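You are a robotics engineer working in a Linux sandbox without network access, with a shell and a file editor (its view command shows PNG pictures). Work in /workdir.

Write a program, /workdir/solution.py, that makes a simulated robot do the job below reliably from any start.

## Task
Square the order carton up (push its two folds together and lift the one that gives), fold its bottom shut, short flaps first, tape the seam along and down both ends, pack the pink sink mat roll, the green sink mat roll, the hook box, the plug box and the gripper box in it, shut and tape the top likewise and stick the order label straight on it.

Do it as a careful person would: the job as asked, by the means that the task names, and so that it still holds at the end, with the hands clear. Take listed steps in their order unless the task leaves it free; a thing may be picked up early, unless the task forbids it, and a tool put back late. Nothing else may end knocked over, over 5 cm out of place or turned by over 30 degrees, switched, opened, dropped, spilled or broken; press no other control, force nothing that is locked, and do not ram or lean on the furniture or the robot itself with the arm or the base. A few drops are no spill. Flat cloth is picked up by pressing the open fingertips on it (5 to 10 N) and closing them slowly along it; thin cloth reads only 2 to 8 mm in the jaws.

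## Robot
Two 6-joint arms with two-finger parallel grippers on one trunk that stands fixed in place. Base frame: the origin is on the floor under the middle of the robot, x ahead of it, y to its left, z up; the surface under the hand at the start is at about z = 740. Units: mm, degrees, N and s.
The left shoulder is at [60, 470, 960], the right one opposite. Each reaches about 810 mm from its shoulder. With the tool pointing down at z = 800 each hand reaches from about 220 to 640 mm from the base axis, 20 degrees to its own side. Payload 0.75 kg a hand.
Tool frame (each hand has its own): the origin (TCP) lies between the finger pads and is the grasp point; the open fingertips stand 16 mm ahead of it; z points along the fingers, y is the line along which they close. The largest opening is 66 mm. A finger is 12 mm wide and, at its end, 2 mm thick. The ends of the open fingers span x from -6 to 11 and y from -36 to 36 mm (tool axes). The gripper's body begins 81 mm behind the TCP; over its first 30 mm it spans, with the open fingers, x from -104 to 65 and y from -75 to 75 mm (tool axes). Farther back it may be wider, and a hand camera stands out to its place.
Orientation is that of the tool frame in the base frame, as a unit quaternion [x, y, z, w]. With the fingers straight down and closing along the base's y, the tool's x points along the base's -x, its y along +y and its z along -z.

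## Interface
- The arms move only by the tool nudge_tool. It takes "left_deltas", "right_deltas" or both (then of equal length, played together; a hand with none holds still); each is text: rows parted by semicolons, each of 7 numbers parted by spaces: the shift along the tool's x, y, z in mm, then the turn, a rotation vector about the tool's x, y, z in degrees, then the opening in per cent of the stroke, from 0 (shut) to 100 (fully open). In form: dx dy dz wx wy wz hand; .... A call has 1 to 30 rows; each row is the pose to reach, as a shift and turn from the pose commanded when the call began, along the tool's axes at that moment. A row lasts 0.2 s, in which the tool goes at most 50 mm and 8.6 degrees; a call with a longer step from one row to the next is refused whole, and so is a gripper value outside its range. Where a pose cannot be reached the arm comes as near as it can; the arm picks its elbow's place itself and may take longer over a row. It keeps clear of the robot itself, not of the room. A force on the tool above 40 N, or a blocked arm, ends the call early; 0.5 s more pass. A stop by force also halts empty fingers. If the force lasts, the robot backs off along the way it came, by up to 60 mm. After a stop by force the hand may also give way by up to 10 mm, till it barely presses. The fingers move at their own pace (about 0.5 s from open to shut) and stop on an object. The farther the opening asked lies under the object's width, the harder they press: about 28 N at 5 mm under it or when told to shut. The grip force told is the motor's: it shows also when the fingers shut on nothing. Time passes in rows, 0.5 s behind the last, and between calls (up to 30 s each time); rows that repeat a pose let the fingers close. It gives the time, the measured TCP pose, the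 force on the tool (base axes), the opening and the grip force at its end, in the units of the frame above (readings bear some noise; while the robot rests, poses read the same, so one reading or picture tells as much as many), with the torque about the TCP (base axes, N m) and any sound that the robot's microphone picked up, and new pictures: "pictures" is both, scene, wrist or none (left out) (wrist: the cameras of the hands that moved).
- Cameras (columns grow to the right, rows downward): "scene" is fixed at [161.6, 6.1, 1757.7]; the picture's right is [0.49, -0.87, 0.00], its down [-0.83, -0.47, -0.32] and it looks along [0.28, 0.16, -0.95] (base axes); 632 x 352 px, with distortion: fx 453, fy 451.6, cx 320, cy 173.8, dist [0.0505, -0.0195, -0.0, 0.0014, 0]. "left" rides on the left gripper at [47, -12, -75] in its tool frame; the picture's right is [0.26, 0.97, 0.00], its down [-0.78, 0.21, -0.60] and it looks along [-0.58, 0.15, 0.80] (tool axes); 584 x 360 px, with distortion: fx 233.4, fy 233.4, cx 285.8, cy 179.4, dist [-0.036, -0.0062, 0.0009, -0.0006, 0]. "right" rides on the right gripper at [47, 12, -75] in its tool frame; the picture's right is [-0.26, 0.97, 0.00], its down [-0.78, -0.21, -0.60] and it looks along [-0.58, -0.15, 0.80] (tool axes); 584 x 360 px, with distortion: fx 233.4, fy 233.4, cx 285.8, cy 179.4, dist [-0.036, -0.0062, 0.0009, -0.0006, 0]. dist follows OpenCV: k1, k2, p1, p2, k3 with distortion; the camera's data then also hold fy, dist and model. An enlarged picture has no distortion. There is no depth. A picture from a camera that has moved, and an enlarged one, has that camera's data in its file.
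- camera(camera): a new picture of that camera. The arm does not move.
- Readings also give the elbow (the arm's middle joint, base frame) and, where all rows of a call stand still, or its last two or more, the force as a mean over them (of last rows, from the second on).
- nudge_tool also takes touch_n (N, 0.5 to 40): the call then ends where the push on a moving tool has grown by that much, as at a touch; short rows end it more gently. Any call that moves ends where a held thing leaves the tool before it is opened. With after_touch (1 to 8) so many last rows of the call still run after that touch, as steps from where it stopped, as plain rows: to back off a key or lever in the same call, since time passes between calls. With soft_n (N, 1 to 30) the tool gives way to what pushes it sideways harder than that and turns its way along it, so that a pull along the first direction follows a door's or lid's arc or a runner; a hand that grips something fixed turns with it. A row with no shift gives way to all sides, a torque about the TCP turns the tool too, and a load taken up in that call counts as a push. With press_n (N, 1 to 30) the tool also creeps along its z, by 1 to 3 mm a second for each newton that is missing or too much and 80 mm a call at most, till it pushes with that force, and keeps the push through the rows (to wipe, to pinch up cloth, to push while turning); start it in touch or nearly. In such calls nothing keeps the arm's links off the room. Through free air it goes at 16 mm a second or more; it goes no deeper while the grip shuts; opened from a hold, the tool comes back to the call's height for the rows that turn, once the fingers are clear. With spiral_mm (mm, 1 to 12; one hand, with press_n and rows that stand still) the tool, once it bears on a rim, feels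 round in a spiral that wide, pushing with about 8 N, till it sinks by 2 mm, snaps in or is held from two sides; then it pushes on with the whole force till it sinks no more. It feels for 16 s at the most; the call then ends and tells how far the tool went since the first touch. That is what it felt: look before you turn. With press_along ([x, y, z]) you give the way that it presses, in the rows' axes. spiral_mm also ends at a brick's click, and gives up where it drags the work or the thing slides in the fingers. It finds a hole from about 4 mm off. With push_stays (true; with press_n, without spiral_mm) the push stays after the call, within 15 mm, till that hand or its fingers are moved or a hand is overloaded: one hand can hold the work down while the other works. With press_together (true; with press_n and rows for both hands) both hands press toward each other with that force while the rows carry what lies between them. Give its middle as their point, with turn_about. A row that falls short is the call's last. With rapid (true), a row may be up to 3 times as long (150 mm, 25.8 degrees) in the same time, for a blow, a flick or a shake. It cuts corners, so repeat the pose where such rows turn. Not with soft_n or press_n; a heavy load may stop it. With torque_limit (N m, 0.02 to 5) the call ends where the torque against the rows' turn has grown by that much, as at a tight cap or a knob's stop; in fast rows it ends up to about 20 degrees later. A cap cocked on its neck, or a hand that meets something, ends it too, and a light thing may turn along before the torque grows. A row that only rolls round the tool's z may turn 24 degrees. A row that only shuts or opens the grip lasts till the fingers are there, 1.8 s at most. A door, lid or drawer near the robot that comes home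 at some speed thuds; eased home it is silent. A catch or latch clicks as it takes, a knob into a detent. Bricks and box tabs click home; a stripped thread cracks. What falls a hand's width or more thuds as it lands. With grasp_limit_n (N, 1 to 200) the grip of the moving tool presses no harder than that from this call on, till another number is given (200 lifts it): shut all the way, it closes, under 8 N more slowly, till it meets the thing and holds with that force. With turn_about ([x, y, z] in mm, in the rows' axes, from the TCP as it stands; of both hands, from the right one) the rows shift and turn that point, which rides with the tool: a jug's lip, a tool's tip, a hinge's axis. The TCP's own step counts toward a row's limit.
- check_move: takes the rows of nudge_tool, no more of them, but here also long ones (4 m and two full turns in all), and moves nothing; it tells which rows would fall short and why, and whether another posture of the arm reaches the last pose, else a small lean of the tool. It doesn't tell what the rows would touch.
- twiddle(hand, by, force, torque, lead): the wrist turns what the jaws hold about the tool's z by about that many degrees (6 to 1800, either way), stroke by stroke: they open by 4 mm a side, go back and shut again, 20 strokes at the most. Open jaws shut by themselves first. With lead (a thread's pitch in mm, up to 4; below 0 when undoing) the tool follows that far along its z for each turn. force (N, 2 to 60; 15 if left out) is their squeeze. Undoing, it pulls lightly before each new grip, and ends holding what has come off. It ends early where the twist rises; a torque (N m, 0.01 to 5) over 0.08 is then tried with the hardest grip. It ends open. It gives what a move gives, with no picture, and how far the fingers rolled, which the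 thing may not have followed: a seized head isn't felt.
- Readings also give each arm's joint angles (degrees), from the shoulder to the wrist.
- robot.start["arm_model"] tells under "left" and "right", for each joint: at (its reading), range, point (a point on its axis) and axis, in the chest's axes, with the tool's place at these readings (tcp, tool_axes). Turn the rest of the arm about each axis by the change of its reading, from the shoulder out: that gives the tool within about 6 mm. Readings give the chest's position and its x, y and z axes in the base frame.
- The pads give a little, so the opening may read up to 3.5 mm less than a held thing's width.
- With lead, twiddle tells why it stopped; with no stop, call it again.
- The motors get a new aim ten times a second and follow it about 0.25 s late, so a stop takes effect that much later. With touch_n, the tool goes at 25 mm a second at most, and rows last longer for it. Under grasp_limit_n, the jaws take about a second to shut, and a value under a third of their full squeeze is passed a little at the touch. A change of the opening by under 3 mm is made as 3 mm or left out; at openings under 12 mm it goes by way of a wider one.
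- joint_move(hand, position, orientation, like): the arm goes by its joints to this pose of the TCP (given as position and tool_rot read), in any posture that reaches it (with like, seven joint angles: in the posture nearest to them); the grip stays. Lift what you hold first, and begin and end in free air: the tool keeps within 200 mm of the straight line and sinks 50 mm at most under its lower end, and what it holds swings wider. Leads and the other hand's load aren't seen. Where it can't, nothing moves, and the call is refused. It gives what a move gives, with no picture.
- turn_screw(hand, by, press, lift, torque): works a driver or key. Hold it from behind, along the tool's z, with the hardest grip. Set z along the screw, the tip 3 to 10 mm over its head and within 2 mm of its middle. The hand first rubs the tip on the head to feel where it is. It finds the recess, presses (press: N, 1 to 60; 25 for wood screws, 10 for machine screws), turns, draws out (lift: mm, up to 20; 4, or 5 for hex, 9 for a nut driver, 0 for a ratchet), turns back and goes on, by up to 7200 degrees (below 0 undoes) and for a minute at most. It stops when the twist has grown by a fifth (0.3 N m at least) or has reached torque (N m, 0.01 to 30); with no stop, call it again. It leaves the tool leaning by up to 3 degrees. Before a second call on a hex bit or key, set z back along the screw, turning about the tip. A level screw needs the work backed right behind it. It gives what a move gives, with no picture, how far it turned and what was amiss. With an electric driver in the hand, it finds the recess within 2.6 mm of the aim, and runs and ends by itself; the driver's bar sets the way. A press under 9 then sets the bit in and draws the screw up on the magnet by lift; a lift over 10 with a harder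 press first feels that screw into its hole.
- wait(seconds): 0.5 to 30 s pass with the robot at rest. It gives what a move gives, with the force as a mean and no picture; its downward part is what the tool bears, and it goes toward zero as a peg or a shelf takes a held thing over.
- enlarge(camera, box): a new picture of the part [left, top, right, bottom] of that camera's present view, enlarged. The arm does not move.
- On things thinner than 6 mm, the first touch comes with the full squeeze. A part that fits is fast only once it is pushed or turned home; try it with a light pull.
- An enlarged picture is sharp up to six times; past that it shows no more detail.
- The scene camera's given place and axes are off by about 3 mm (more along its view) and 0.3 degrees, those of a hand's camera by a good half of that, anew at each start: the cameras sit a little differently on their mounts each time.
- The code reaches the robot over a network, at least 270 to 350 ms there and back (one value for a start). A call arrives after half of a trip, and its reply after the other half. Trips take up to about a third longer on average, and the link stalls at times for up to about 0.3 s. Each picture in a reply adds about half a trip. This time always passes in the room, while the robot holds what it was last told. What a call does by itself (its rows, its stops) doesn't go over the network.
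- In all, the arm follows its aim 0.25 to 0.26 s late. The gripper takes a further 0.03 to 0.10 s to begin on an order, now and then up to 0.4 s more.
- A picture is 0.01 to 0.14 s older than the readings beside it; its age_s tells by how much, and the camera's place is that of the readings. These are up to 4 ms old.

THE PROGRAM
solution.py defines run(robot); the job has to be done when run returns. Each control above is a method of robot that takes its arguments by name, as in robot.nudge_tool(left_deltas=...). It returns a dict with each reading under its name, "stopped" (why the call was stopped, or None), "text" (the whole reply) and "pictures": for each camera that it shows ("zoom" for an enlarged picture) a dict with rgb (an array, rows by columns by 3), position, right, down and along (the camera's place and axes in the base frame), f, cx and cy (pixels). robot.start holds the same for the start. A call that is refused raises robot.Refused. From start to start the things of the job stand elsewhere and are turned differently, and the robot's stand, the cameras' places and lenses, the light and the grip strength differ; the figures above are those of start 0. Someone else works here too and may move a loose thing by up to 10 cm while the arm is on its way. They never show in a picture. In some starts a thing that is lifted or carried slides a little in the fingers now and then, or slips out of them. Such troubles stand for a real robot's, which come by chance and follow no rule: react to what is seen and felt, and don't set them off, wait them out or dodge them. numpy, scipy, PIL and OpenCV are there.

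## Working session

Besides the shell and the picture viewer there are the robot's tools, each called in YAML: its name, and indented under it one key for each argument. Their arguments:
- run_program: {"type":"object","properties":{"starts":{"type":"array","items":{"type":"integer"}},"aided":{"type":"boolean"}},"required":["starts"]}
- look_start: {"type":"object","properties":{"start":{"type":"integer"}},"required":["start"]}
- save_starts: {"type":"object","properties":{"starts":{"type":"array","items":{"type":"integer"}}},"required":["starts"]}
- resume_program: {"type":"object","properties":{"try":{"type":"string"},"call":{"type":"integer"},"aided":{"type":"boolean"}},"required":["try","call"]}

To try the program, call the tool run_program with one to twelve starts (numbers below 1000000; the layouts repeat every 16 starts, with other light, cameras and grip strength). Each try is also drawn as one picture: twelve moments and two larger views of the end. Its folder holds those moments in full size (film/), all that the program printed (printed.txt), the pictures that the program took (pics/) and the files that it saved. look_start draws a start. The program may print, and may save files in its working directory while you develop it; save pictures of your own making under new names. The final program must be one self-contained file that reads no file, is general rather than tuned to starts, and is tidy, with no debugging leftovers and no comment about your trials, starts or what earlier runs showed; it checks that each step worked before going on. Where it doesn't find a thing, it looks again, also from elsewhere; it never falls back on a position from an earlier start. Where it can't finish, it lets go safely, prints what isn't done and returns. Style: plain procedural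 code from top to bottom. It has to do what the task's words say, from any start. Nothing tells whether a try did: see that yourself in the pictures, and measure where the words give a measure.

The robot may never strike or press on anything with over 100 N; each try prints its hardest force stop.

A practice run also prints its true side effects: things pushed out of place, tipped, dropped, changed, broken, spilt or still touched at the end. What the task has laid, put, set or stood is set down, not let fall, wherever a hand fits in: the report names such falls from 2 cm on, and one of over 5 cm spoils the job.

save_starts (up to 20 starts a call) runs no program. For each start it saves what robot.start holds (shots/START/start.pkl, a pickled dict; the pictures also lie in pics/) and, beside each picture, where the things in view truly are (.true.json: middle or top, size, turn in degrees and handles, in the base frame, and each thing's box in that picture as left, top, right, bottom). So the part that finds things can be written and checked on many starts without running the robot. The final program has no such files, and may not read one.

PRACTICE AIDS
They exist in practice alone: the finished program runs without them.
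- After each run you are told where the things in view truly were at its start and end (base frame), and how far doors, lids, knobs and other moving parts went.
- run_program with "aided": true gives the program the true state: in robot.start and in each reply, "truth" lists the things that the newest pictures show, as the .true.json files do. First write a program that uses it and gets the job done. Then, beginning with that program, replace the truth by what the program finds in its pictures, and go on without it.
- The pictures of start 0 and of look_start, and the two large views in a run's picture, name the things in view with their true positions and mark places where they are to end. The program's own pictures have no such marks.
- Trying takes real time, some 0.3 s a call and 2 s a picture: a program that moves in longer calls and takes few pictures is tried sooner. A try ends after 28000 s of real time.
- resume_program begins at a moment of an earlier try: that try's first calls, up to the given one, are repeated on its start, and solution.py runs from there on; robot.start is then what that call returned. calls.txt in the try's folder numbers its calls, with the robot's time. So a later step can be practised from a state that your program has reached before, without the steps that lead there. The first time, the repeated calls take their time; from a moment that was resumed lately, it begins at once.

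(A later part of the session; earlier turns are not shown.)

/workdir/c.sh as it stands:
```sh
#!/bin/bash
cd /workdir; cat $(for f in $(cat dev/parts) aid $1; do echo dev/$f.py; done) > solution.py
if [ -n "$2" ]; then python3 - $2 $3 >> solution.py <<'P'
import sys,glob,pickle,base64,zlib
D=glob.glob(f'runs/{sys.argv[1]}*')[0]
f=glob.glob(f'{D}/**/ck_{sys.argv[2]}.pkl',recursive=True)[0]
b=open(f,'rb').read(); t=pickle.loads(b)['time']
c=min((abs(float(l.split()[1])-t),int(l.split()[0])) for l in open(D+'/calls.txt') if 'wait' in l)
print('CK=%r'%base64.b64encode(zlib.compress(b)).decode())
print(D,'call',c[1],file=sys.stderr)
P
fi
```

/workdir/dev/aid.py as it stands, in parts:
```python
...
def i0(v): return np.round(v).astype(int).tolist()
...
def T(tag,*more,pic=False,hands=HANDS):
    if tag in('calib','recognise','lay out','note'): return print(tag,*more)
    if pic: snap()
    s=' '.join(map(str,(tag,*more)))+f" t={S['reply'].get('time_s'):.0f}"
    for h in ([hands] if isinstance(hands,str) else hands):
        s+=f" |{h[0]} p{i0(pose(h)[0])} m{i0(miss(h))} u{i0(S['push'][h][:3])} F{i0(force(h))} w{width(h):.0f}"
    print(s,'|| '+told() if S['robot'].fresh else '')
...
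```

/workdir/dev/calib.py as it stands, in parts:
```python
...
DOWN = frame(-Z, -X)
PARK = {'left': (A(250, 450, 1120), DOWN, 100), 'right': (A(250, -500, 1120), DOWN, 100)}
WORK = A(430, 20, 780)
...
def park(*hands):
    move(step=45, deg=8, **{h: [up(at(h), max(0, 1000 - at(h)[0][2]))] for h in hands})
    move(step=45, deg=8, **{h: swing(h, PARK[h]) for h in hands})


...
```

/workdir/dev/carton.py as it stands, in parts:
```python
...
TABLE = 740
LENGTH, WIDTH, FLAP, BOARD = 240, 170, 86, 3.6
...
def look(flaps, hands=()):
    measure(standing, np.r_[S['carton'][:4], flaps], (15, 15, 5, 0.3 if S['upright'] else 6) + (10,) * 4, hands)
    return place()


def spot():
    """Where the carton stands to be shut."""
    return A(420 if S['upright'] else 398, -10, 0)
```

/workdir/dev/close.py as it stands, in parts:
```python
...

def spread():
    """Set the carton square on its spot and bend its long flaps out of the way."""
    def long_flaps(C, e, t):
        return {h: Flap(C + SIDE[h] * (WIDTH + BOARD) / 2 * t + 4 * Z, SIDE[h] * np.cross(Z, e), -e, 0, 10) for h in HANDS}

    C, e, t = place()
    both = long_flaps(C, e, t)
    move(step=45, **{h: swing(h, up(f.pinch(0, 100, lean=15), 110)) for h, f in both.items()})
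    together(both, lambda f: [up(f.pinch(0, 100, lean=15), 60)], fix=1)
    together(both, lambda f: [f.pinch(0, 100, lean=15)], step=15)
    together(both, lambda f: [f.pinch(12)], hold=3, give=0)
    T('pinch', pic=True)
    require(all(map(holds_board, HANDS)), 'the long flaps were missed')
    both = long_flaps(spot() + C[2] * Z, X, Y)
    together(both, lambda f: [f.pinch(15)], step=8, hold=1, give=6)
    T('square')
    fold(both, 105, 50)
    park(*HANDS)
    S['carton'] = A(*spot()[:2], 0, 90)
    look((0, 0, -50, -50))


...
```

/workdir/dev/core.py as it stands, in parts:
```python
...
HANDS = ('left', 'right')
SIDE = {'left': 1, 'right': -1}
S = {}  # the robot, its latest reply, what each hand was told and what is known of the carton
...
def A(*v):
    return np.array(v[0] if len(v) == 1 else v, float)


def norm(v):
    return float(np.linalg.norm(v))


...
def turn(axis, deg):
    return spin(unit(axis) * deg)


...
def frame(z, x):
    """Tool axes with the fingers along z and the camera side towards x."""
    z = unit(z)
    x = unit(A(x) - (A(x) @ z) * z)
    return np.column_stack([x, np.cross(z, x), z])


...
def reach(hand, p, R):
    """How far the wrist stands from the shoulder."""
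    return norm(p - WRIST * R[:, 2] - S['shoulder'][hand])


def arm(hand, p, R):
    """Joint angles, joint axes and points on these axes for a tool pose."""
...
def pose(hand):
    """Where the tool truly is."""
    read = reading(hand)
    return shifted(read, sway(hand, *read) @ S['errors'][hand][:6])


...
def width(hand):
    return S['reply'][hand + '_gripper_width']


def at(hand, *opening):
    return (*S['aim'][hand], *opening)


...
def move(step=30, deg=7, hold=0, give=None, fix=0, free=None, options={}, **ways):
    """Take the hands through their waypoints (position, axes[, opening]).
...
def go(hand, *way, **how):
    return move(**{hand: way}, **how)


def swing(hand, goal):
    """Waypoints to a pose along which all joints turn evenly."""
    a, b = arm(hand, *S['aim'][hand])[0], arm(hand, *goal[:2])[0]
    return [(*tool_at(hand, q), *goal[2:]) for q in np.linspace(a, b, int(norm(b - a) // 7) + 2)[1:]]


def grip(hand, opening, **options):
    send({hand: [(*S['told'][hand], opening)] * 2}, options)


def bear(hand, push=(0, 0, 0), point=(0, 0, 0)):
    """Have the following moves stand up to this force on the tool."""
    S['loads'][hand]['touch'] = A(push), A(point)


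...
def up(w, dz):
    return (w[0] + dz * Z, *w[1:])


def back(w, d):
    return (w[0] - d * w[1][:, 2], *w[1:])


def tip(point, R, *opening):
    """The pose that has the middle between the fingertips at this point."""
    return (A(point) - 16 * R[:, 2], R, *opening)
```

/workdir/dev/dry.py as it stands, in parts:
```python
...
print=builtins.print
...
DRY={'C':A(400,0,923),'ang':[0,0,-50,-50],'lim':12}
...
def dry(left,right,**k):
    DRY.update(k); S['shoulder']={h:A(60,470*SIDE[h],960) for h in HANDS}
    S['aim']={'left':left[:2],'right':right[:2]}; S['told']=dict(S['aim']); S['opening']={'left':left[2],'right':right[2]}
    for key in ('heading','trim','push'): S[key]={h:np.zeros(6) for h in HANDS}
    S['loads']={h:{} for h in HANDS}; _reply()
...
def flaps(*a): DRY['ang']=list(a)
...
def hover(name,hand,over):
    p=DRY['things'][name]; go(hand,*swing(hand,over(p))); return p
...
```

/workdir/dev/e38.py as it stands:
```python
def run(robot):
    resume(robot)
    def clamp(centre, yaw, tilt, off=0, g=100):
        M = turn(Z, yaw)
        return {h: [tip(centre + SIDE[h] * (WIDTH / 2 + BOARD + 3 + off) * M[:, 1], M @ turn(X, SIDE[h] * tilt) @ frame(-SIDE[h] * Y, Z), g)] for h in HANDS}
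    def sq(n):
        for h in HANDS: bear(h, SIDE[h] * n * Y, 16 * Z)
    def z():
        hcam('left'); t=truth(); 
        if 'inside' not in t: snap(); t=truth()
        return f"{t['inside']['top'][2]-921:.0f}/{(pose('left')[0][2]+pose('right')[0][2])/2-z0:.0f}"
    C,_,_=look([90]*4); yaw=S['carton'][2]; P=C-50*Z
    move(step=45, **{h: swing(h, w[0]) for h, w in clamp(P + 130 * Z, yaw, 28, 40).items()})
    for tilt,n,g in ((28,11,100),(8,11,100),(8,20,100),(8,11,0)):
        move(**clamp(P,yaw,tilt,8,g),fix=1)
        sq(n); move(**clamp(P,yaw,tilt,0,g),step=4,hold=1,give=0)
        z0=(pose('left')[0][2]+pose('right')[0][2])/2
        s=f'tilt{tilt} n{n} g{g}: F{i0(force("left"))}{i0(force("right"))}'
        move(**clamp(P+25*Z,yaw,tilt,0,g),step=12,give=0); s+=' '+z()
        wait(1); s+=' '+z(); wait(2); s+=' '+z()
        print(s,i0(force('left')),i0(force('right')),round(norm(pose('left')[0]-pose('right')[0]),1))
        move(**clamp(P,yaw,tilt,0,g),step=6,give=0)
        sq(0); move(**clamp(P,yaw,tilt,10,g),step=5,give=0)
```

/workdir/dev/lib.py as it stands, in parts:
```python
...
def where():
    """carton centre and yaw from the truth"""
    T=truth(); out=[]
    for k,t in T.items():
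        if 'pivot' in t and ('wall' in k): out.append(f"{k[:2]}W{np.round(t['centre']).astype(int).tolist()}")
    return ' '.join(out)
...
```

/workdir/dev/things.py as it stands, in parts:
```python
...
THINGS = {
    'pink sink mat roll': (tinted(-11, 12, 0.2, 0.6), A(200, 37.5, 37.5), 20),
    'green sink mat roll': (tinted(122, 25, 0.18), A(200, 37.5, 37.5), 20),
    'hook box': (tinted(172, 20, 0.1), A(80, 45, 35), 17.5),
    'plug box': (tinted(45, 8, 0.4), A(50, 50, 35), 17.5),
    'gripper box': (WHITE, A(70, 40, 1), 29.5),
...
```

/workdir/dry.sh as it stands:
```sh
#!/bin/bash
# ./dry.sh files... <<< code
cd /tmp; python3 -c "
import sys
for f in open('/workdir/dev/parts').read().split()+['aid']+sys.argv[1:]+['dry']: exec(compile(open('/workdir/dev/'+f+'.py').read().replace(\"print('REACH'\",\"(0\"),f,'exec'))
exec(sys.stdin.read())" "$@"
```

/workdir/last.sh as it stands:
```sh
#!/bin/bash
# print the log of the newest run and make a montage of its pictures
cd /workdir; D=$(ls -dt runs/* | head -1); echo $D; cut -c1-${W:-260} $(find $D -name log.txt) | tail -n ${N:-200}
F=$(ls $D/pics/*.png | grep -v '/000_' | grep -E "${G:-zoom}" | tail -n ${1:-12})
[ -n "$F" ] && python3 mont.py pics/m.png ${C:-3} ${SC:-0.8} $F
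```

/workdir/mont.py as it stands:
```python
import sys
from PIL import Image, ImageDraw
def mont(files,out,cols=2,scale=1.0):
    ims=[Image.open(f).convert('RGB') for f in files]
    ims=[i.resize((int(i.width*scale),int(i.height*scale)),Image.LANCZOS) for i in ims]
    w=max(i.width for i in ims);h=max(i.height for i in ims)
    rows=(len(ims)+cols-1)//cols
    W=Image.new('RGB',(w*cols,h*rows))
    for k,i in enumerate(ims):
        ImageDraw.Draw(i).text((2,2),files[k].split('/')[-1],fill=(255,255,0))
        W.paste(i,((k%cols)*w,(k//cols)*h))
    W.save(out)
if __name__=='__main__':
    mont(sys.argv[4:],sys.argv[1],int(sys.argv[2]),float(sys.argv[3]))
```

resume_program:
  try: "063_start1"
  call: 273
  aided: true

```text
start 1: the program ran to its end; ended at 613 s after 45 calls; force stops 0; side effects: none; picture: runs/065_start1/film.png
truly, at the start (base frame, mm): sink mat roll middle [464.0, 300.0, 760.0], turned -169.0 degrees; order carton inside top [351.0, 92.0, 828.0], turned -93.0 degrees; sink mat roll middle [426.0, 419.0, 760.0], turned 2.0 degrees; hook box middle [350.0, -241.0, 757.0], turned -23.0 degrees; plug box middle [447.0, -239.0, 757.0], turned -1.0 degrees; gripper box middle [533.0, -231.0, 755.0], turned 5.0 degrees; order label middle [645.0, 316.0, 815.0], turned -77.0 degrees; order carton back bottom flap middle [294.0, -75.0, 752.0], turned to 0.0 degrees (shut 90.0, open 0.0); order carton back wall middle [388.0, -80.0, 752.0], turned to 178.0 degrees (shut 90.0, open 0.0); order carton back top flap middle [482.0, -84.0, 752.0], turned to 0.0 degrees (shut 90.0, open 0.0); order carton left bottom flap middle [308.0, 129.0, 749.0], turned to 0.0 degrees (shut 90.0, open 0.0); order carton front bottom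 flap middle [302.0, 94.0, 742.0], turned to 0.0 degrees (shut 90.0, open 0.0); order carton left wall middle [397.0, 125.0, 749.0], turned to 2.0 degrees (shut 90.0, open 0.0); order carton front top flap middle [490.0, 86.0, 742.0], turned to 0.0 degrees (shut 90.0, open 0.0); order carton left top flap middle [487.0, 121.0, 749.0], turned to 0.0 degrees (shut 90.0, open 0.0); red tape gun middle [454.0, -369.0, 769.0], turned -5.0 degrees
truly, at the end (base frame, mm): order carton middle [433.0, 68.0, 876.0], turned 175.0 degrees; sink mat roll middle [464.0, 300.0, 760.0], turned -169.0 degrees; order carton inside top [425.0, -18.0, 921.0], turned 175.0 degrees; sink mat roll middle [426.0, 419.0, 760.0], turned 2.0 degrees; hook box middle [350.0, -241.0, 757.0], turned -23.0 degrees; plug box middle [446.0, -254.0, 757.0], turned -9.0 degrees; gripper box middle [533.0, -231.0, 755.0], turned 5.0 degrees; order label middle [645.0, 316.0, 815.0], turned -77.0 degrees; order carton back wall middle [417.0, -105.0, 876.0], turned to 90.0 degrees (shut 90.0, open 0.0); order carton back bottom flap middle [421.0, -62.0, 927.0], turned to 90.1 degrees (shut 90.0, open 0.0); order carton front bottom flap middle [429.0, 25.0, 927.0], turned to 90.1 degrees (shut 90.0, open 0.0); order carton front top flap middle [433.0, 67.0, 783.0], turned to 1.1 degrees (shut 90.0, open 0.0); order carton back top flap middle [417.0, -104.0, 783.0], turned to 0.4 degrees (shut 90.0, open 0.0); order carton right bottom flap middle [347.0, -11.0, 923.0], turned to 89.8 degrees (shut 90.0, open 0.0); order carton right wall middle [304.0, -7.0, 876.0], turned to 90.0 degrees (shut 90.0, open 0.0); order carton right top flap middle [304.0, -7.0, 787.0], turned to -0.0 degrees (shut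 90.0, open 0.0)
truly, parts that move: order carton back bottom flap turns from 90 (shut) to 0 (open) degrees: 0 at the start, 0 to 90.2 on the way, 90.1 at the end; order carton back wall turns from 90 (shut) to 0 (open) degrees: 178 at the start, 90 to 178 on the way, 90 at the end; order carton back top flap turns from 90 (shut) to 0 (open) degrees: 0 at the start, 0 to 0.4 on the way, 0.4 at the end; order carton left bottom flap turns from 90 (shut) to 0 (open) degrees: 0 at the start, 0 to 90 on the way, 89.8 at the end; order carton front bottom flap turns from 90 (shut) to 0 (open) degrees: 0 at the start, 0 to 90.2 on the way, 90.1 at the end; order carton left wall turns from 90 (shut) to 0 (open) degrees: 2 at the start, 2 to 90 on the way, 90 at the end; order carton front top flap turns from 90 (shut) to 0 (open) degrees: 0 at the start, 0 to 2.2 on the way, 1.1 at the end; order carton left top flap turns from 90 (shut) to 0 (open) degrees: 0 at the start, 0 to 0 on the way, 0 at the end
```

```bash
cd /workdir; W=220 G=left ./last.sh 6
```

```text
runs/065_start1
  look standing [399,-17,-4,90,90,90,90,90] -> [399.5,-16.7,-3.8,90.7] [90,90,90,90] [[154,175]] ||  in[397,-16,921],176
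tilt28 n11 g100: F[-4,22,2][-6,-23,2] 0/24 0/25 0/26 [1,17,-3] [-2,-18,-3] 213.1
tilt8 n11 g100: F[-5,21,3][-6,-22,4] 19/19 19/19 19/20 [5,13,-4] [3,-14,-5] 210.3
   >> stopped in row 4 (left hand): the arm was blocked (hand on something outside); the commanded pose is now the measured one
STOP stopped in row 4 (left hand): the arm was blocked (hand on something outside); the commanded pose is now the measured one
STOP stopped in row 4 (left hand): the arm was blocked (hand on something outside); the commanded pose is now the measured one
   >> stopped in row 3 (left hand): the arm was blocked (hand on something outside); the commanded pose is now the measured one
STOP stopped in row 3 (left hand): the arm was blocked (hand on something outside); the commanded pose is now the measured one
STOP stopped in row 3 (left hand): the arm was blocked (hand on something outside); the commanded pose is now the measured one
tilt8 n20 g100: F[1,1,-1][0,0,0] 18/28 16/28 0/28 [-2,1,2] [-1,0,1] 209.9
   >> stopped in row 5 (left hand): the arm was blocked (hand on something outside); the commanded pose is now the measured one
STOP stopped in row 5 (left hand): the arm was blocked (hand on something outside); the commanded pose is now the measured one
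STOP stopped in row 5 (left hand): the arm was blocked (hand on something outside); the commanded pose is now the measured one
tilt8 n11 g0: F[-4,22,5][-8,-22,5] 18/18 18/18 18/18 [5,13,-4] [2,-14,-3] 210.0
```

```bash
cd /workdir; python3 - <<'P'
s=open('dev/e38.py').read()
s=s.replace("def clamp(centre, yaw, tilt, off=0, g=100):","def clamp(centre, yaw, tilt, off=0, g=1):").replace("frame(-SIDE[h] * Y, Z), g)","frame(-SIDE[h] * Y, g*Z), 100)")
s=s.replace("((28,11,100),(8,11,100),(8,20,100),(8,11,0)):","((12,9,1),(16,9,1),(20,9,1),(20,9,-1),(28,9,-1),(36,9,-1)):\n        if (tilt,g)==(20,-1): move(**{h:[(at(h)[0]+60*Z+SIDE[h]*30*Y,at(h)[1])] for h in HANDS}); move(**{h:[(at(h)[0],turn(Y,-90)@turn(X,-20*SIDE[h])@at(h)[1])] for h in HANDS}); move(**clamp(P+40*Z,yaw,tilt,30,g))")
open('dev/e38.py','w').write(s)
P
./c.sh e38 063 k
```

```text
runs/063_start1 call 273
```

resume_program:
  try: "063_start1"
  call: 273
  aided: true

```text
start 1: the program ran to its end; ended at 650 s after 71 calls; force stops 0; side effects: none; picture: runs/066_start1/film.png
truly, at the start (base frame, mm): sink mat roll middle [464.0, 300.0, 760.0], turned -169.0 degrees; order carton inside top [351.0, 92.0, 828.0], turned -93.0 degrees; sink mat roll middle [426.0, 419.0, 760.0], turned 2.0 degrees; hook box middle [350.0, -241.0, 757.0], turned -23.0 degrees; plug box middle [447.0, -239.0, 757.0], turned -1.0 degrees; gripper box middle [533.0, -231.0, 755.0], turned 5.0 degrees; order label middle [645.0, 316.0, 815.0], turned -77.0 degrees; order carton back bottom flap middle [294.0, -75.0, 752.0], turned to 0.0 degrees (shut 90.0, open 0.0); order carton back wall middle [388.0, -80.0, 752.0], turned to 178.0 degrees (shut 90.0, open 0.0); order carton back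 top flap middle [482.0, -84.0, 752.0], turned to 0.0 degrees (shut 90.0, open 0.0); order carton left bottom flap middle [308.0, 129.0, 749.0], turned to 0.0 degrees (shut 90.0, open 0.0); order carton front bottom flap middle [302.0, 94.0, 742.0], turned to 0.0 degrees (shut 90.0, open 0.0); order carton left wall middle [397.0, 125.0, 749.0], turned to 2.0 degrees (shut 90.0, open 0.0); order carton front top flap middle [490.0, 86.0, 742.0], turned to 0.0 degrees (shut 90.0, open 0.0); order carton left top flap middle [487.0, 121.0, 749.0], turned to 0.0 degrees (shut 90.0, open 0.0); red tape gun middle [454.0, -369.0, 769.0], turned -5.0 degrees
truly, at the end (base frame, mm): order carton middle [409.0, 70.0, 876.0], turned 176.0 degrees; sink mat roll middle [464.0, 300.0, 760.0], turned -169.0 degrees; order carton inside top [403.0, -16.0, 921.0], turned 176.0 degrees; sink mat roll middle [426.0, 419.0, 760.0], turned 2.0 degrees; hook box middle [350.0, -241.0, 757.0], turned -23.0 degrees; plug box middle [446.0, -254.0, 757.0], turned -9.0 degrees; gripper box middle [533.0, -231.0, 755.0], turned 5.0 degrees; order label middle [645.0, 316.0, 815.0], turned -77.0 degrees; order carton back wall middle [398.0, -103.0, 876.0], turned to 90.0 degrees (shut 90.0, open 0.0); order carton front bottom flap middle [406.0, 27.0, 927.0], turned to 90.1 degrees (shut 90.0, open 0.0); order carton back bottom flap middle [401.0, -60.0, 927.0], turned to 90.1 degrees (shut 90.0, open 0.0); order carton front top flap middle [409.0, 69.0, 783.0], turned to 0.9 degrees (shut 90.0, open 0.0); order carton back top flap middle [398.0, -103.0, 783.0], turned to 0.5 degrees (shut 90.0, open 0.0); order carton right bottom flap middle [325.0, -11.0, 923.0], turned to 89.8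 degrees (shut 90.0, open 0.0); order carton left bottom flap middle [482.0, -22.0, 923.0], turned to 89.8 degrees (shut 90.0, open 0.0); order carton right wall middle [282.0, -9.0, 876.0], turned to 90.0 degrees (shut 90.0, open 0.0)
truly, parts that move: order carton back bottom flap turns from 90 (shut) to 0 (open) degrees: 0 at the start, 0 to 90.2 on the way, 90.1 at the end; order carton back wall turns from 90 (shut) to 0 (open) degrees: 178 at the start, 90 to 178 on the way, 90 at the end; order carton back top flap turns from 90 (shut) to 0 (open) degrees: 0 at the start, 0 to 0.5 on the way, 0.5 at the end; order carton left bottom flap turns from 90 (shut) to 0 (open) degrees: 0 at the start, 0 to 90 on the way, 89.8 at the end; order carton front bottom flap turns from 90 (shut) to 0 (open) degrees: 0 at the start, 0 to 90.2 on the way, 90.1 at the end; order carton left wall turns from 90 (shut) to 0 (open) degrees: 2 at the start, 2 to 90 on the way, 90 at the end; order carton front top flap turns from 90 (shut) to 0 (open) degrees: 0 at the start, 0 to 2.2 on the way, 0.9 at the end; order carton left top flap turns from 90 (shut) to 0 (open) degrees: 0 at the start, 0 to 0 on the way, 0 at the end
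```

```bash
cd /workdir; W=220 G=left ./last.sh 6
```

```text
runs/066_start1
  look standing [399,-17,-4,90,90,90,90,90] -> [399.5,-16.7,-3.8,90.7] [90,90,90,90] [[154,175]] ||  in[397,-16,921],176
tilt12 n9 g1: F[-3,16,0][-4,-16,0] 24/24 24/24 25/25 [4,8,-4] [2,-9,-3] 211.6
tilt16 n9 g1: F[-3,17,1][-6,-19,3] 22/22 22/22 22/22 [4,10,-3] [2,-10,-4] 211.4
tilt20 n9 g1: F[-4,18,1][-5,-20,1] 0/24 0/25 0/25 [4,13,-2] [0,-14,-3] 212.0
tilt20 n9 g-1: F[-5,16,2][-5,-16,2] 0/24 0/25 0/25 [1,9,-3] [3,-7,-4] 208.3
tilt28 n9 g-1: F[-5,14,1][-5,-14,2] 0/23 0/24 0/25 [1,12,-3] [0,-12,-3] 206.7
tilt36 n9 g-1: F[-4,16,1][-6,-17,2] 0/22 0/23 0/25 [1,13,-4] [-2,-13,-3] 205.0
```

```bash
cd /workdir
cat > dev/pack.py <<'E'


# ---------------------------------------------------------------- turning over and packing

def turn_over():
    """Clamp the carton between the fingertips of both hands and roll it onto its taped bottom, in two quarter turns."""
    def clamp(centre, angle, tilt=0, off=0):
        M = turn(Z, yaw * max(0, 1 - angle / 90)) @ turn(Y, -angle)
        return {h: tip(centre + SIDE[h] * (WIDTH / 2 + BOARD + 1 + off) * M[:, 1],
                       M @ turn(X, SIDE[h] * tilt) @ frame(-SIDE[h] * Y, Z), 100) for h in HANDS}

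    def carry(*clamps, **how):
        move(**{h: [c[h] for c in clamps] for h in HANDS}, **how)

    def press(newtons):
        for h in HANDS:
            bear(h, SIDE[h] * newtons * Y, 16 * Z)

    def quarter(start, angle, end, tilt):
        carry(clamp(start, angle, off=9), step=20, fix=2)
        for newtons in (4, 10):
            press(newtons)
            carry(clamp(start, angle), step=4, hold=1, give=0)
        T('clamp', round(norm(pose('left')[0] - pose('right')[0])), pic=True)
        carry(clamp(A(*start[:2], TABLE + 235), angle), step=12, give=0)
        T('lifted', round(norm(pose('left')[0] - pose('right')[0])), pic=True)
        require(norm(pose('left')[0] - pose('right')[0]) > WIDTH + 28, 'the carton slipped from between the hands')
        carry(*[clamp(A(*end[:2], TABLE + 235), angle + a) for a in range(10, 91, 10)], deg=5, give=0)
        T('rolled', round(norm(pose('left')[0] - pose('right')[0])), pic=True)
        carry(clamp(end + 25 * Z, angle + 90, tilt / 2), step=12, give=6, free=Y)
        T('above', pic=True)
        carry(clamp(end - 3 * Z, angle + 90, tilt), step=4, hold=1, give=0)
        T('down', pic=True)
        press(0)
        carry(clamp(end, angle + 90, tilt, 12), step=4, give=0)

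    C, e, _ = look([90] * 4)
    yaw, start = S['carton'][2], C + 20 * e - 28 * Z
    middle, end = A(*start[:2], TABLE + 144), spot() + A(-20, 15, TABLE + 87)
    move(step=45, **{h: swing(h, w) for h, w in clamp(start + 110 * Z, 0, 10, 40).items()})
    quarter(start, 0, middle, 0)
    quarter(middle + 53 * X, 90, end, -16)
    carry(clamp(end + 40 * Z, 180, -25, 35), clamp(end + 150 * Z, 180, -25, 50), step=20)
    park(*HANDS)
    S['upright'], S['carton'] = True, A(*spot()[:2] + A(0, 15), 0, 90)
    look([0] * 4)
E
./dry.sh <<E
S['upright']=False; S['carton']=A(398,-14,-4,90); 
dry(PARK['left'],PARK['right'],ang=None,more=GOODS); DRY['lim']=20
def require(*a): pass
turn_over()
E
./c.sh e37 063 k
```

```text
turn_over:40 l:416[91,102,55] r:406[97,102,50]
carry:13 l:422[107,79,51] r:370[114,78,44] r.d405-boxes=16
carry:13 l:425[108,78,33] r:374[115,78,25] r.d405-boxes=16
carry:13 l:425[108,78,33] r:374[115,77,25] r.d405-boxes=16
carry:13 l:424[108,77,43] r:372[115,77,36]
carry:13 l:420[110,75,50] r:388[112,75,51]
carry:13 l:404[113,75,59] r:391[109,78,60]
carry:13 l:408[113,77,62] r:396[110,79,63]
carry:13 l:407[113,78,62] r:395[110,80,63]
carry:13 l:452[111,77,60] r:441[108,80,61]
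carry:13 l:455[109,76,54] r:444[106,79,55]
carry:13 l:455[109,76,54] r:444[106,78,55]
carry:13 l:453[109,75,53] r:442[106,78,54]
carry:13 l:426[112,74,145] r:418[113,75,145]
carry:13 l:365[112,74,158] r:370[113,73,157]
carry:13 l:368[111,71,157] r:372[113,70,157] r.cam-boxes=10
carry:13 l:366[109,65,156] r:371[110,64,156] r.cam-boxes=9
carry:13 l:360[104,62,152] r:364[105,61,152]
park:15 l:365[79,59,116] r:369[80,57,115]
park:16 l:407[76,104,110] r:408[76,104,110]runs/063_start1 call 273
```

resume_program:
  try: "063_start1"
  call: 273
  aided: true

```text
start 1: the program ran to its end; ended at 644 s after 55 calls; force stops 0; side effects: none; picture: runs/067_start1/film.png
truly, at the start (base frame, mm): sink mat roll middle [464.0, 300.0, 760.0], turned -169.0 degrees; order carton inside top [351.0, 92.0, 828.0], turned -93.0 degrees; sink mat roll middle [426.0, 419.0, 760.0], turned 2.0 degrees; hook box middle [350.0, -241.0, 757.0], turned -23.0 degrees; plug box middle [447.0, -239.0, 757.0], turned -1.0 degrees; gripper box middle [533.0, -231.0, 755.0], turned 5.0 degrees; order label middle [645.0, 316.0, 815.0], turned -77.0 degrees; order carton back bottom flap middle [294.0, -75.0, 752.0], turned to 0.0 degrees (shut 90.0, open 0.0); order carton back wall middle [388.0, -80.0, 752.0], turned to 178.0 degrees (shut 90.0, open 0.0); order carton back top flap middle [482.0, -84.0, 752.0], turned to 0.0 degrees (shut 90.0, open 0.0); order carton left bottom flap middle [308.0, 129.0, 749.0], turned to 0.0 degrees (shut 90.0, open 0.0); order carton front bottom flap middle [302.0, 94.0, 742.0], turned to 0.0 degrees (shut 90.0, open 0.0); order carton left wall middle [397.0, 125.0, 749.0], turned to 2.0 degrees (shut 90.0, open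 0.0); order carton front top flap middle [490.0, 86.0, 742.0], turned to 0.0 degrees (shut 90.0, open 0.0); order carton left top flap middle [487.0, 121.0, 749.0], turned to 0.0 degrees (shut 90.0, open 0.0); red tape gun middle [454.0, -369.0, 769.0], turned -5.0 degrees
truly, at the end (base frame, mm): order carton middle [415.0, 76.0, 792.0], turned 0.0 degrees; sink mat roll middle [464.0, 300.0, 760.0], turned -169.0 degrees; order carton inside top [414.0, -11.0, 748.0], turned 0.0 degrees; sink mat roll middle [426.0, 419.0, 760.0], turned 2.0 degrees; hook box middle [350.0, -241.0, 757.0], turned -23.0 degrees; plug box middle [446.0, -254.0, 757.0], turned -9.0 degrees; gripper box middle [533.0, -231.0, 755.0], turned 5.0 degrees; order label middle [645.0, 316.0, 815.0], turned -77.0 degrees; door lever middle [139.0, 672.0, 1021.0], turned to -0.0 degrees (shut 0.0, open 40.0); stock tape roll middle [430.0, 530.0, 764.0], turned -90.0 degrees; red tape gun middle [458.0, -366.0, 769.0], turned -7.0 degrees
truly, parts that move: order carton back bottom flap turns from 90 (shut) to 0 (open) degrees: 0 at the start, 0 to 90.2 on the way, 90.1 at the end; order carton back wall turns from 90 (shut) to 0 (open) degrees: 178 at the start, 90 to 178 on the way, 90 at the end; order carton back top flap turns from 90 (shut) to 0 (open) degrees: 0 at the start, -106.7 to 0.8 on the way, -56.4 at the end; order carton left bottom flap turns from 90 (shut) to 0 (open) degrees: 0 at the start, 0 to 90 on the way, 89.9 at the end; order carton front bottom flap turns from 90 (shut) to 0 (open) degrees: 0 at the start, 0 to 90.2 on the way, 90.1 at the end; order carton left wall turns from 90 (shut) to 0 (open) degrees: 2 at the start, 2 to 90 on the way, 90 at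 the end; order carton front top flap turns from 90 (shut) to 0 (open) degrees: 0 at the start, -107.6 to 2.2 on the way, -56.7 at the end; order carton left top flap turns from 90 (shut) to 0 (open) degrees: 0 at the start, 0 to 0 on the way, 0 at the end
```

```bash
cd /workdir; W=220 C=4 SC=0.6 ./last.sh 16
```

```text
runs/067_start1
  look standing [399,-17,-4,90,90,90,90,90] -> [399.5,-16.7,-3.8,90.7] [90,90,90,90] [[154,175]] ||  in[397,-16,921],176
clamp 208 t=559 |l p[428,86,897] m[2,-1,2] u[0,0,0] F[-3,16,3] w66 |r p[412,-121,895] m[0,3,0] u[0,0,0] F[-4,-14,2] w66 || BB=90 FB=90 LB=90 RB=90 sh=90 in[403,-16,921],176
lifted 208 t=562 |l p[424,87,973] m[-2,0,-2] u[0,0,0] F[4,10,-4] w66 |r p[407,-120,971] m[-5,3,-4] u[0,0,0] F[2,-10,-4] w66 || BB=90 FB=90 LB=90 RB=90 sh=90 in[399,-15,997],176
rolled 208 t=568 |l p[418,88,976] m[-2,0,1] u[0,0,0] F[5,12,-3] w66 |r p[414,-120,973] m[-5,4,-2] u[0,0,0] F[-5,-16,0] w66 || BB=90 FB=90 LB=90 RB=90 sh=90 in[389,-15,959],-33
above t=571 |l p[419,86,913] m[0,-1,4] u[0,0,-4] F[-3,18,2] w66 |r p[419,-121,910] m[0,2,1] u[0,0,-1] F[-4,-17,3] w66 || BB=90 FB=90 LB=90 RB=90 sh=90 in[392,-17,895],-26
down t=574 |l p[420,86,881] m[0,-2,0] u[0,0,0] F[-4,17,5] w66 |r p[419,-122,879] m[0,1,-2] u[0,0,0] F[-4,-17,2] w66 || BB=90 FB=90 LB=90 RB=90 sh=90 in[392,-18,864],-40
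clamp 208 t=583 |l p[469,83,884] m[-3,-4,0] u[0,0,0] F[-4,17,4] w66 |r p[475,-125,885] m[2,-1,1] u[0,0,0] F[3,-15,0] w66 || BB=90 FB=90 LB=90 sh=90 in[396,-20,864],176
lifted 208 t=586 |l p[470,84,972] m[-3,-3,-3] u[0,0,0] F[4,10,-4] w66 |r p[471,-124,973] m[-1,0,-2] u[0,0,0] F[6,-12,-4] w66 || BB=90 FB=90 LB=90 sh=90 in[395,-17,952],-133
rolled 208 t=592 |l p[373,108,971] m[-5,-3,-4] u[0,0,0] F[4,10,-3] w66 |r p[373,-101,975] m[-5,0,0] u[0,0,0] F[3,-10,-1] w66 || BB=90 FB=90 LB=90 sh=90 in[392,4,900],0
above t=595 |l p[379,108,852] m[1,-3,-2] u[-1,0,2] F[-3,16,2] w66 |r p[379,-101,854] m[1,0,0] u[-1,0,0] F[-3,-16,4] w66 || BB=90 FB=90 LB=90 sh=90 in[398,6,776],0
down t=598 |l p[379,108,826] m[1,-2,-3] u[0,0,0] F[-1,16,-3] w66 |r p[378,-100,830] m[0,0,2] u[0,0,0] F[-2,-17,0] w66 || BB=90 FB=90 LB=90 sh=90 in[397,5,750],0
  look standing [398,5,0,90,0,0,0,0] -> [397.0,3.2,0.2,90.0] [0,1,2,1] [[117,154]] ||  in[395,4,748],0
pinch t=621 |l p[393,100,901] m[-3,-3,-3] u[0,0,0] F[5,-8,-2] w3 |r p[396,-95,902] m[-1,1,-2] u[0,0,0] F[4,8,0] w3 || BB=90 BT=-10 FB=90 FT=-11 sh=90 in[394,4,750],0
square t=623 |l p[415,90,903] m[-5,-3,0] u[5,3,0] F[-2,0,0] w3 |r p[418,-109,901] m[-2,4,-1] u[2,-4,1] F[2,7,1] w3 || BB=90 BT=-12 FB=90 FT=-13 sh=90 in[416,-6,752],0
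p45 t=625 |l p[415,113,886] m[-5,-7,0] u[0,0,0] F[1,-6,0] w3 |r p[416,-136,888] m[-4,4,1] u[0,0,0] F[0,6,2] w3 || BB=90 BT=-42 FB=90 FT=-41 sh=90 in[414,-10,750],0
fold 45 t=629 |l p[412,149,901] m[-5,-9,4] u[5,9,-4] F[-3,-2,2] w66 |r p[417,-170,898] m[0,8,1] u[0,-8,-1] F[-3,2,3] w66 || BB=90 BT=-38 FB=90 FT=-36 sh=90 in[412,-10,748],0
fold 65 t=631 |l p[417,166,885] m[-1,-5,1] u[6,13,-5] F[-4,-1,3] w66 |r p[419,-187,886] m[1,4,3] u[-1,-12,-4] F[-4,2,2] w66 || BB=90 BT=-60 FB=90 FT=-63 sh=90 in[414,-11,748],0
fold 85 t=632 |l p[420,178,864] m[2,2,-1] u[4,10,-4] F[-5,1,4] w66 |r p[420,-199,864] m[1,-3,-1] u[-2,-9,-3] F[-4,0,4] w66 || BB=90 BT=-87 FB=90 FT=-88 sh=90 in[414,-11,748],0
fold 105 t=634 |l p[420,177,841] m[2,3,-2] u[3,7,-2] F[0,-1,6] w66 |r p[420,-197,842] m[2,-3,-1] u[-4,-6,-2] F[1,2,6] w66 || BB=90 BT=-107 FB=90 FT=-108 RB=90 sh=90 in[414,-11,748],0
  look standing [420,-10,0,90,0,0,-50,-50] -> [416.2,-10.8,-0.3,90.0] [0,1,-54,-54] [[136,159]] ||  in[414,-11,748],0
```

View /workdir/pics/m.png

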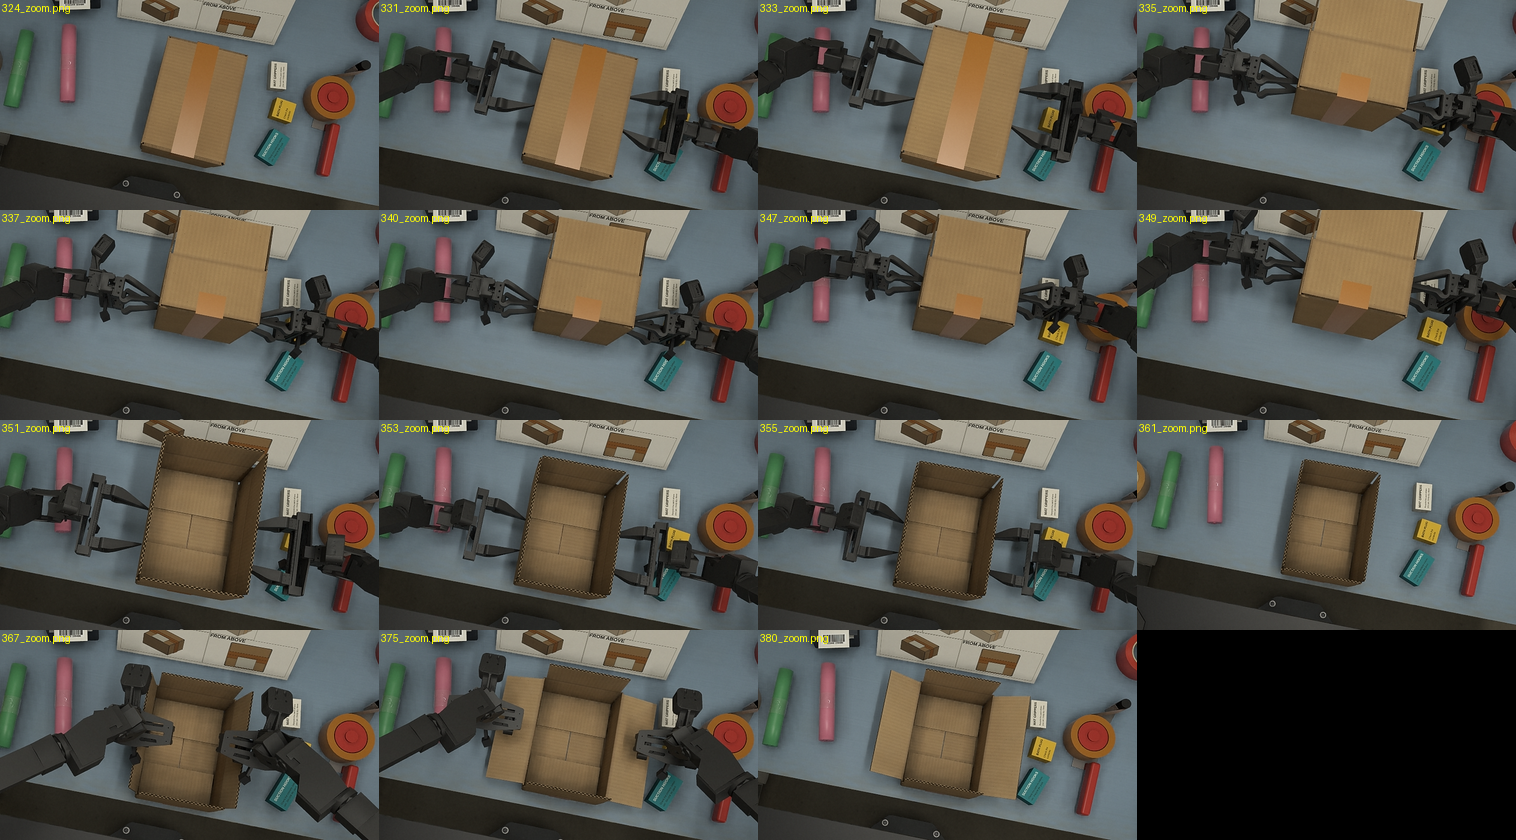

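```bash
cd /workdir
python3 - <<'P'
s=open('/workdir/dev/pack.py').read()
s=s.replace('''def turn_over():''','''PACKING_SPOT = A(385, 25, 0)

# For each article: the hand, where it is to lie in the carton, where it is held along its length, and the tilt towards the robot.
GOODS = {
    'pink sink mat roll': ('left', (0, -53), 0, 8),
    'green sink mat roll': ('left', (0, 53), 0, 8),
    'hook box': ('right', (68, 0), -22, 22),
    'plug box': ('right', (-5, 0), 0, 8),
    'gripper box': ('right', (-73, 0), 18, -10),
}
HAND_CORNERS = A([[0, 76, -90], [0, -76, -90], [-104, 0, -115], [68, 0, -86]])


def turn_over():''',1)
s=s.replace("spot() + A(-20, 15, TABLE + 87)","PACKING_SPOT + A(-20, -15, TABLE + 87)").replace("A(*spot()[:2] + A(0, 15), 0, 90)","A(*PACKING_SPOT[:2] - A(0, 15), 0, 90)")
s+='''

def holding(name, centre, axes, *opening):
    """The hand's pose for an article with this middle and these axes."""
    _, _, along, tilt = GOODS[name]
    high = 7 if 'roll' in name else THINGS[name][1][2] / 2 - 3
    return (centre + axes @ A(along, 0, high), axes @ turn(Y, -tilt) @ DOWN, *opening)


def best_grasp(name, place, rise=0):
    """The way to take an article that keeps the hand off the carton's flaps; `rise` lifts it along its approach."""
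    hand, size = GOODS[name][0], THINGS[name][1]
    side, options = SIDE[hand], []
    for more in (0, 90, 180, 270) if size[0] == size[1] else (0, 180):
        for lean in (0, 10, 20, 30):
            axes = turn(X, -side * lean) @ turn(Z, place[2] + more)
            p, R = holding(name, A(*place[:2], TABLE + (19 if 'roll' in name else BOX_HEIGHT[name] / 2)), axes)
            corners = p + HAND_CORNERS @ R.T
            crowding = max(0, 172 - (side * (corners[:, 1] - S['carton'][1])).min()) + max(0, corners[:, 0].max() - 690)
            roll = abs(arm(hand, p, R)[0][5])
            cost = crowding + lean / 2 + roll / 20 + max(0, roll - 160) + max(0, reach(hand, p + 120 * Z, R) - 580)
            options.append((cost, p + rise * axes[:, 2], R))
    return (*min(options, key=lambda option: option[0])[1:], min(100, (size[1] + 22) / 0.66))


def pick(name):
    hand, size = GOODS[name][0], THINGS[name][1]
    place = hover(name, hand, lambda place: best_grasp(name, place, 120))
    go(hand, best_grasp(name, place, 40), fix=1)
    go(hand, best_grasp(name, place), step=10, fix=1)
    grip(hand, 0, grasp_limit_n=12)
    T('gripped', name, pic=True, hands=hand)
    held = abs(width(hand) - size[1]) < 8
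    go(hand, (*best_grasp(name, place, 60)[:2], 0 if held else 100), step=15, give=0)
    return held


def stow(name):
    """Set the held article down in the carton; tells whether it stayed in the fingers till then."""
    def inside(y, z, lean):
        return holding(name, A(*C[:2], TABLE + z) + x * e + y * t, turn(e, lean) @ turn(Z, S['carton'][2]))

    hand, (x, y), _, _ = GOODS[name]
    C, e, t = place()
    floor, lean = 2 * BOARD + (19 if 'roll' in name else BOX_HEIGHT[name] / 2), 25 * np.sign(y)
    way = [inside(20 * SIDE[hand], 200, -15 * SIDE[hand]), inside(0.2 * y, 125, 0.2 * lean), inside(0.7 * y, floor + 35, 0.8 * lean)]
    held = (go(hand, up(at(hand), TABLE + 210 - at(hand)[0][2])) and go(hand, *swing(hand, way[0]), fix=1)
            and go(hand, *way[1:], step=15, fix=1) and go(hand, inside(y, floor + 6, lean), inside(y, floor - 2, lean), step=6, hold=1, give=0))
    T('stowed', name, held, pic=True, hands=hand)
    grip(hand, min(100, (THINGS[name][1][1] + 9) / 0.66), grasp_limit_n=200)
    if held:
        go(hand, back(at(hand), 30), *way[::-1], step=15, give=0)
    park(hand)
    return held


def pack():
    for name in GOODS:
        require(pick(name), 'missed')
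        stow(name)
        look((0, 0, -54, -54))
        T('note', [(k, i0(v['centre'])) for v in S['robot'].truth for k in [v['name'][:4]] if k in ('sink','hook','plug','grip') and abs(v['centre'][1]) < 150])
'''
s=s.replace("high = 7 if 'roll' in name else THINGS[name][1][2] / 2 - 3","high = 7 if 'roll' in name else height(name) / 2 - 3")
s=s.replace("(19 if 'roll' in name else BOX_HEIGHT[name] / 2)","height(name) / 2")
s=s.replace("def holding(","""def height(name):
    _, size, middle = THINGS[name]
    return middle + size[2] / 2


def holding(""")
open('/workdir/dev/pack.py','w').write(s)
s=open('/workdir/dev/close.py').read()
s=s.replace("def spread():\n    \"\"\"Set the carton square on its spot and","def spread(where):\n    \"\"\"Set the carton square on a spot and").replace("long_flaps(spot() + C[2] * Z, X, Y)","long_flaps(where + C[2] * Z, X, Y)").replace("S['carton'] = A(*spot()[:2], 0, 90)","S['carton'] = A(*where[:2], 0, 90)")
open('/workdir/dev/close.py','w').write(s)
s=open('/workdir/dev/dry.py').read()
s=s.replace("GOODS={","STUFF={")
open('/workdir/dev/dry.py','w').write(s)
P
./dry.sh <<E
S['upright']=True; S['carton']=A(385,25,0,90); C=place()[0]
dry(PARK['left'],PARK['right'],ang=[0,0,-54,-54],C=C,more={k:STUFF[k] for k in ('gun','feeder')}); DRY['lim']=14
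DRY['things'].update({'pink sink mat roll':A(464,300,11),'green sink mat roll':A(426,419,2),'hook box':A(350,-221,-3),'plug box':A(447,-239,0),'gripper box':A(560,-231,80)})
_g=gaps
def gaps(p,m): return {k:v for k,v in _g(p,m,True).items() if k[1:]!='.f-table'}
for n in GOODS: print(n); pick(n); stow(n)
E
```

```text
pink sink mat roll
hover:103 l:434[6,100,39]
pick:93 l:427[7,51,41]
pick:94 l:417[8,41,42]
pick:95 l:416[8,37,42]
pick:98 l:420[7,46,41]
stow:111 l:456[6,66,40]
stow:111 l:508[4,66,51]
stow:112 l:540[8,66,58] l.f-rightW=7 l.f-rightF=8
stow:112 l:509[15,39,50] l.f-rightW=-2 l.f-rightF=-1
stow:114 l:508[15,31,45] l.f-rightW=4 l.f-rightF=8
stow:116 l:540[15,66,58] l.f-rightW=10 l.f-rightF=11
park:15 l:529[3,70,52]
park:16 l:523[3,104,49]
green sink mat roll
hover:103 l:405[2,101,12]
pick:93 l:356[3,43,13]
pick:94 l:344[3,32,14]
pick:95 l:342[3,26,14]
pick:98 l:348[3,37,13]
stow:111 l:390[2,60,12]
stow:111 l:508[3,60,51]
stow:112 l:564[17,85,60] l.f-leftW=7 l.f-leftF=8
stow:112 l:564[20,86,61] l.f-leftW=-2 l.f-leftF=0
stow:114 l:563[20,85,61] l.f-leftW=9 l.f-leftF=9
stow:116 l:572[20,90,61]
park:15 l:529[3,70,52]
park:16 l:523[3,104,49]
hook box
hover:103 r:472[13,103,148]
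pick:93 r:466[13,80,151]
pick:94 r:458[14,71,152]
pick:95 r:457[14,67,152]
pick:98 r:461[13,75,152]
stow:111 r:490[13,93,149]
stow:111 r:545[12,92,139]
stow:112 r:586[21,75,66]
MISS right [ -2.  -4. -20.  -2.   1.  -0.] [0. 0. 0.] 
stow:112 r:582[20,68,65]
MISS right [ -4.  -6. -34.  -2.   1.   0.] [0. 0. 0.] 
stow:112 r:586[20,70,65]
stow:114 r:586[20,68,65]
stow:116 r:593[20,80,66]!!
park:15 r:565[11,70,60]
MISS right [ 2.  3. 16.  3. -2.  0.] [0. 0. 0.] 
park:16 r:557[10,103,56]
plug box
hover:103 r:446[5,100,35]
pick:93 r:439[6,53,37]
pick:94 r:429[7,43,38] r.f-gun=13
pick:95 r:427[7,39,38]
pick:98 r:433[7,48,37]
stow:111 r:467[5,67,36]
stow:111 r:544[4,67,56]
stow:112 r:587[7,83,61]
stow:112 r:577[7,73,61]
stow:112 r:577[7,73,62]
stow:114 r:575[7,69,62]
stow:116 r:586[7,83,62]
park:15 r:560[2,75,56]
park:16 r:556[2,104,52]
gripper box
hover:103 r:540[9,102,118]
pick:93 r:534[10,67,118]
pick:94 r:526[10,59,116]
pick:95 r:525[10,55,115]
pick:98 r:529[10,63,117]
stow:111 r:557[9,81,120]
stow:111 r:557[17,81,117]
stow:112 r:592[16,94,59]!! r.cam-nearF=11
MISS right [ -4.  -6. -28.  -2.   2.   0.] [0. 0. 0.] 
stow:112 r:587[9,87,57]
MISS right [ -5.  -9. -45.  -3.   2.  -0.] [0. 0. 0.] 
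stow:112 r:592[9,89,58]
stow:114 r:591[9,86,57]
stow:116 r:599[17,100,59]!!
park:15 r:572[17,90,54]
MISS right [ 2.  3. 16.  3. -2.  0.] [0. 0. 0.] 
park:16 r:564[16,103,50]
```

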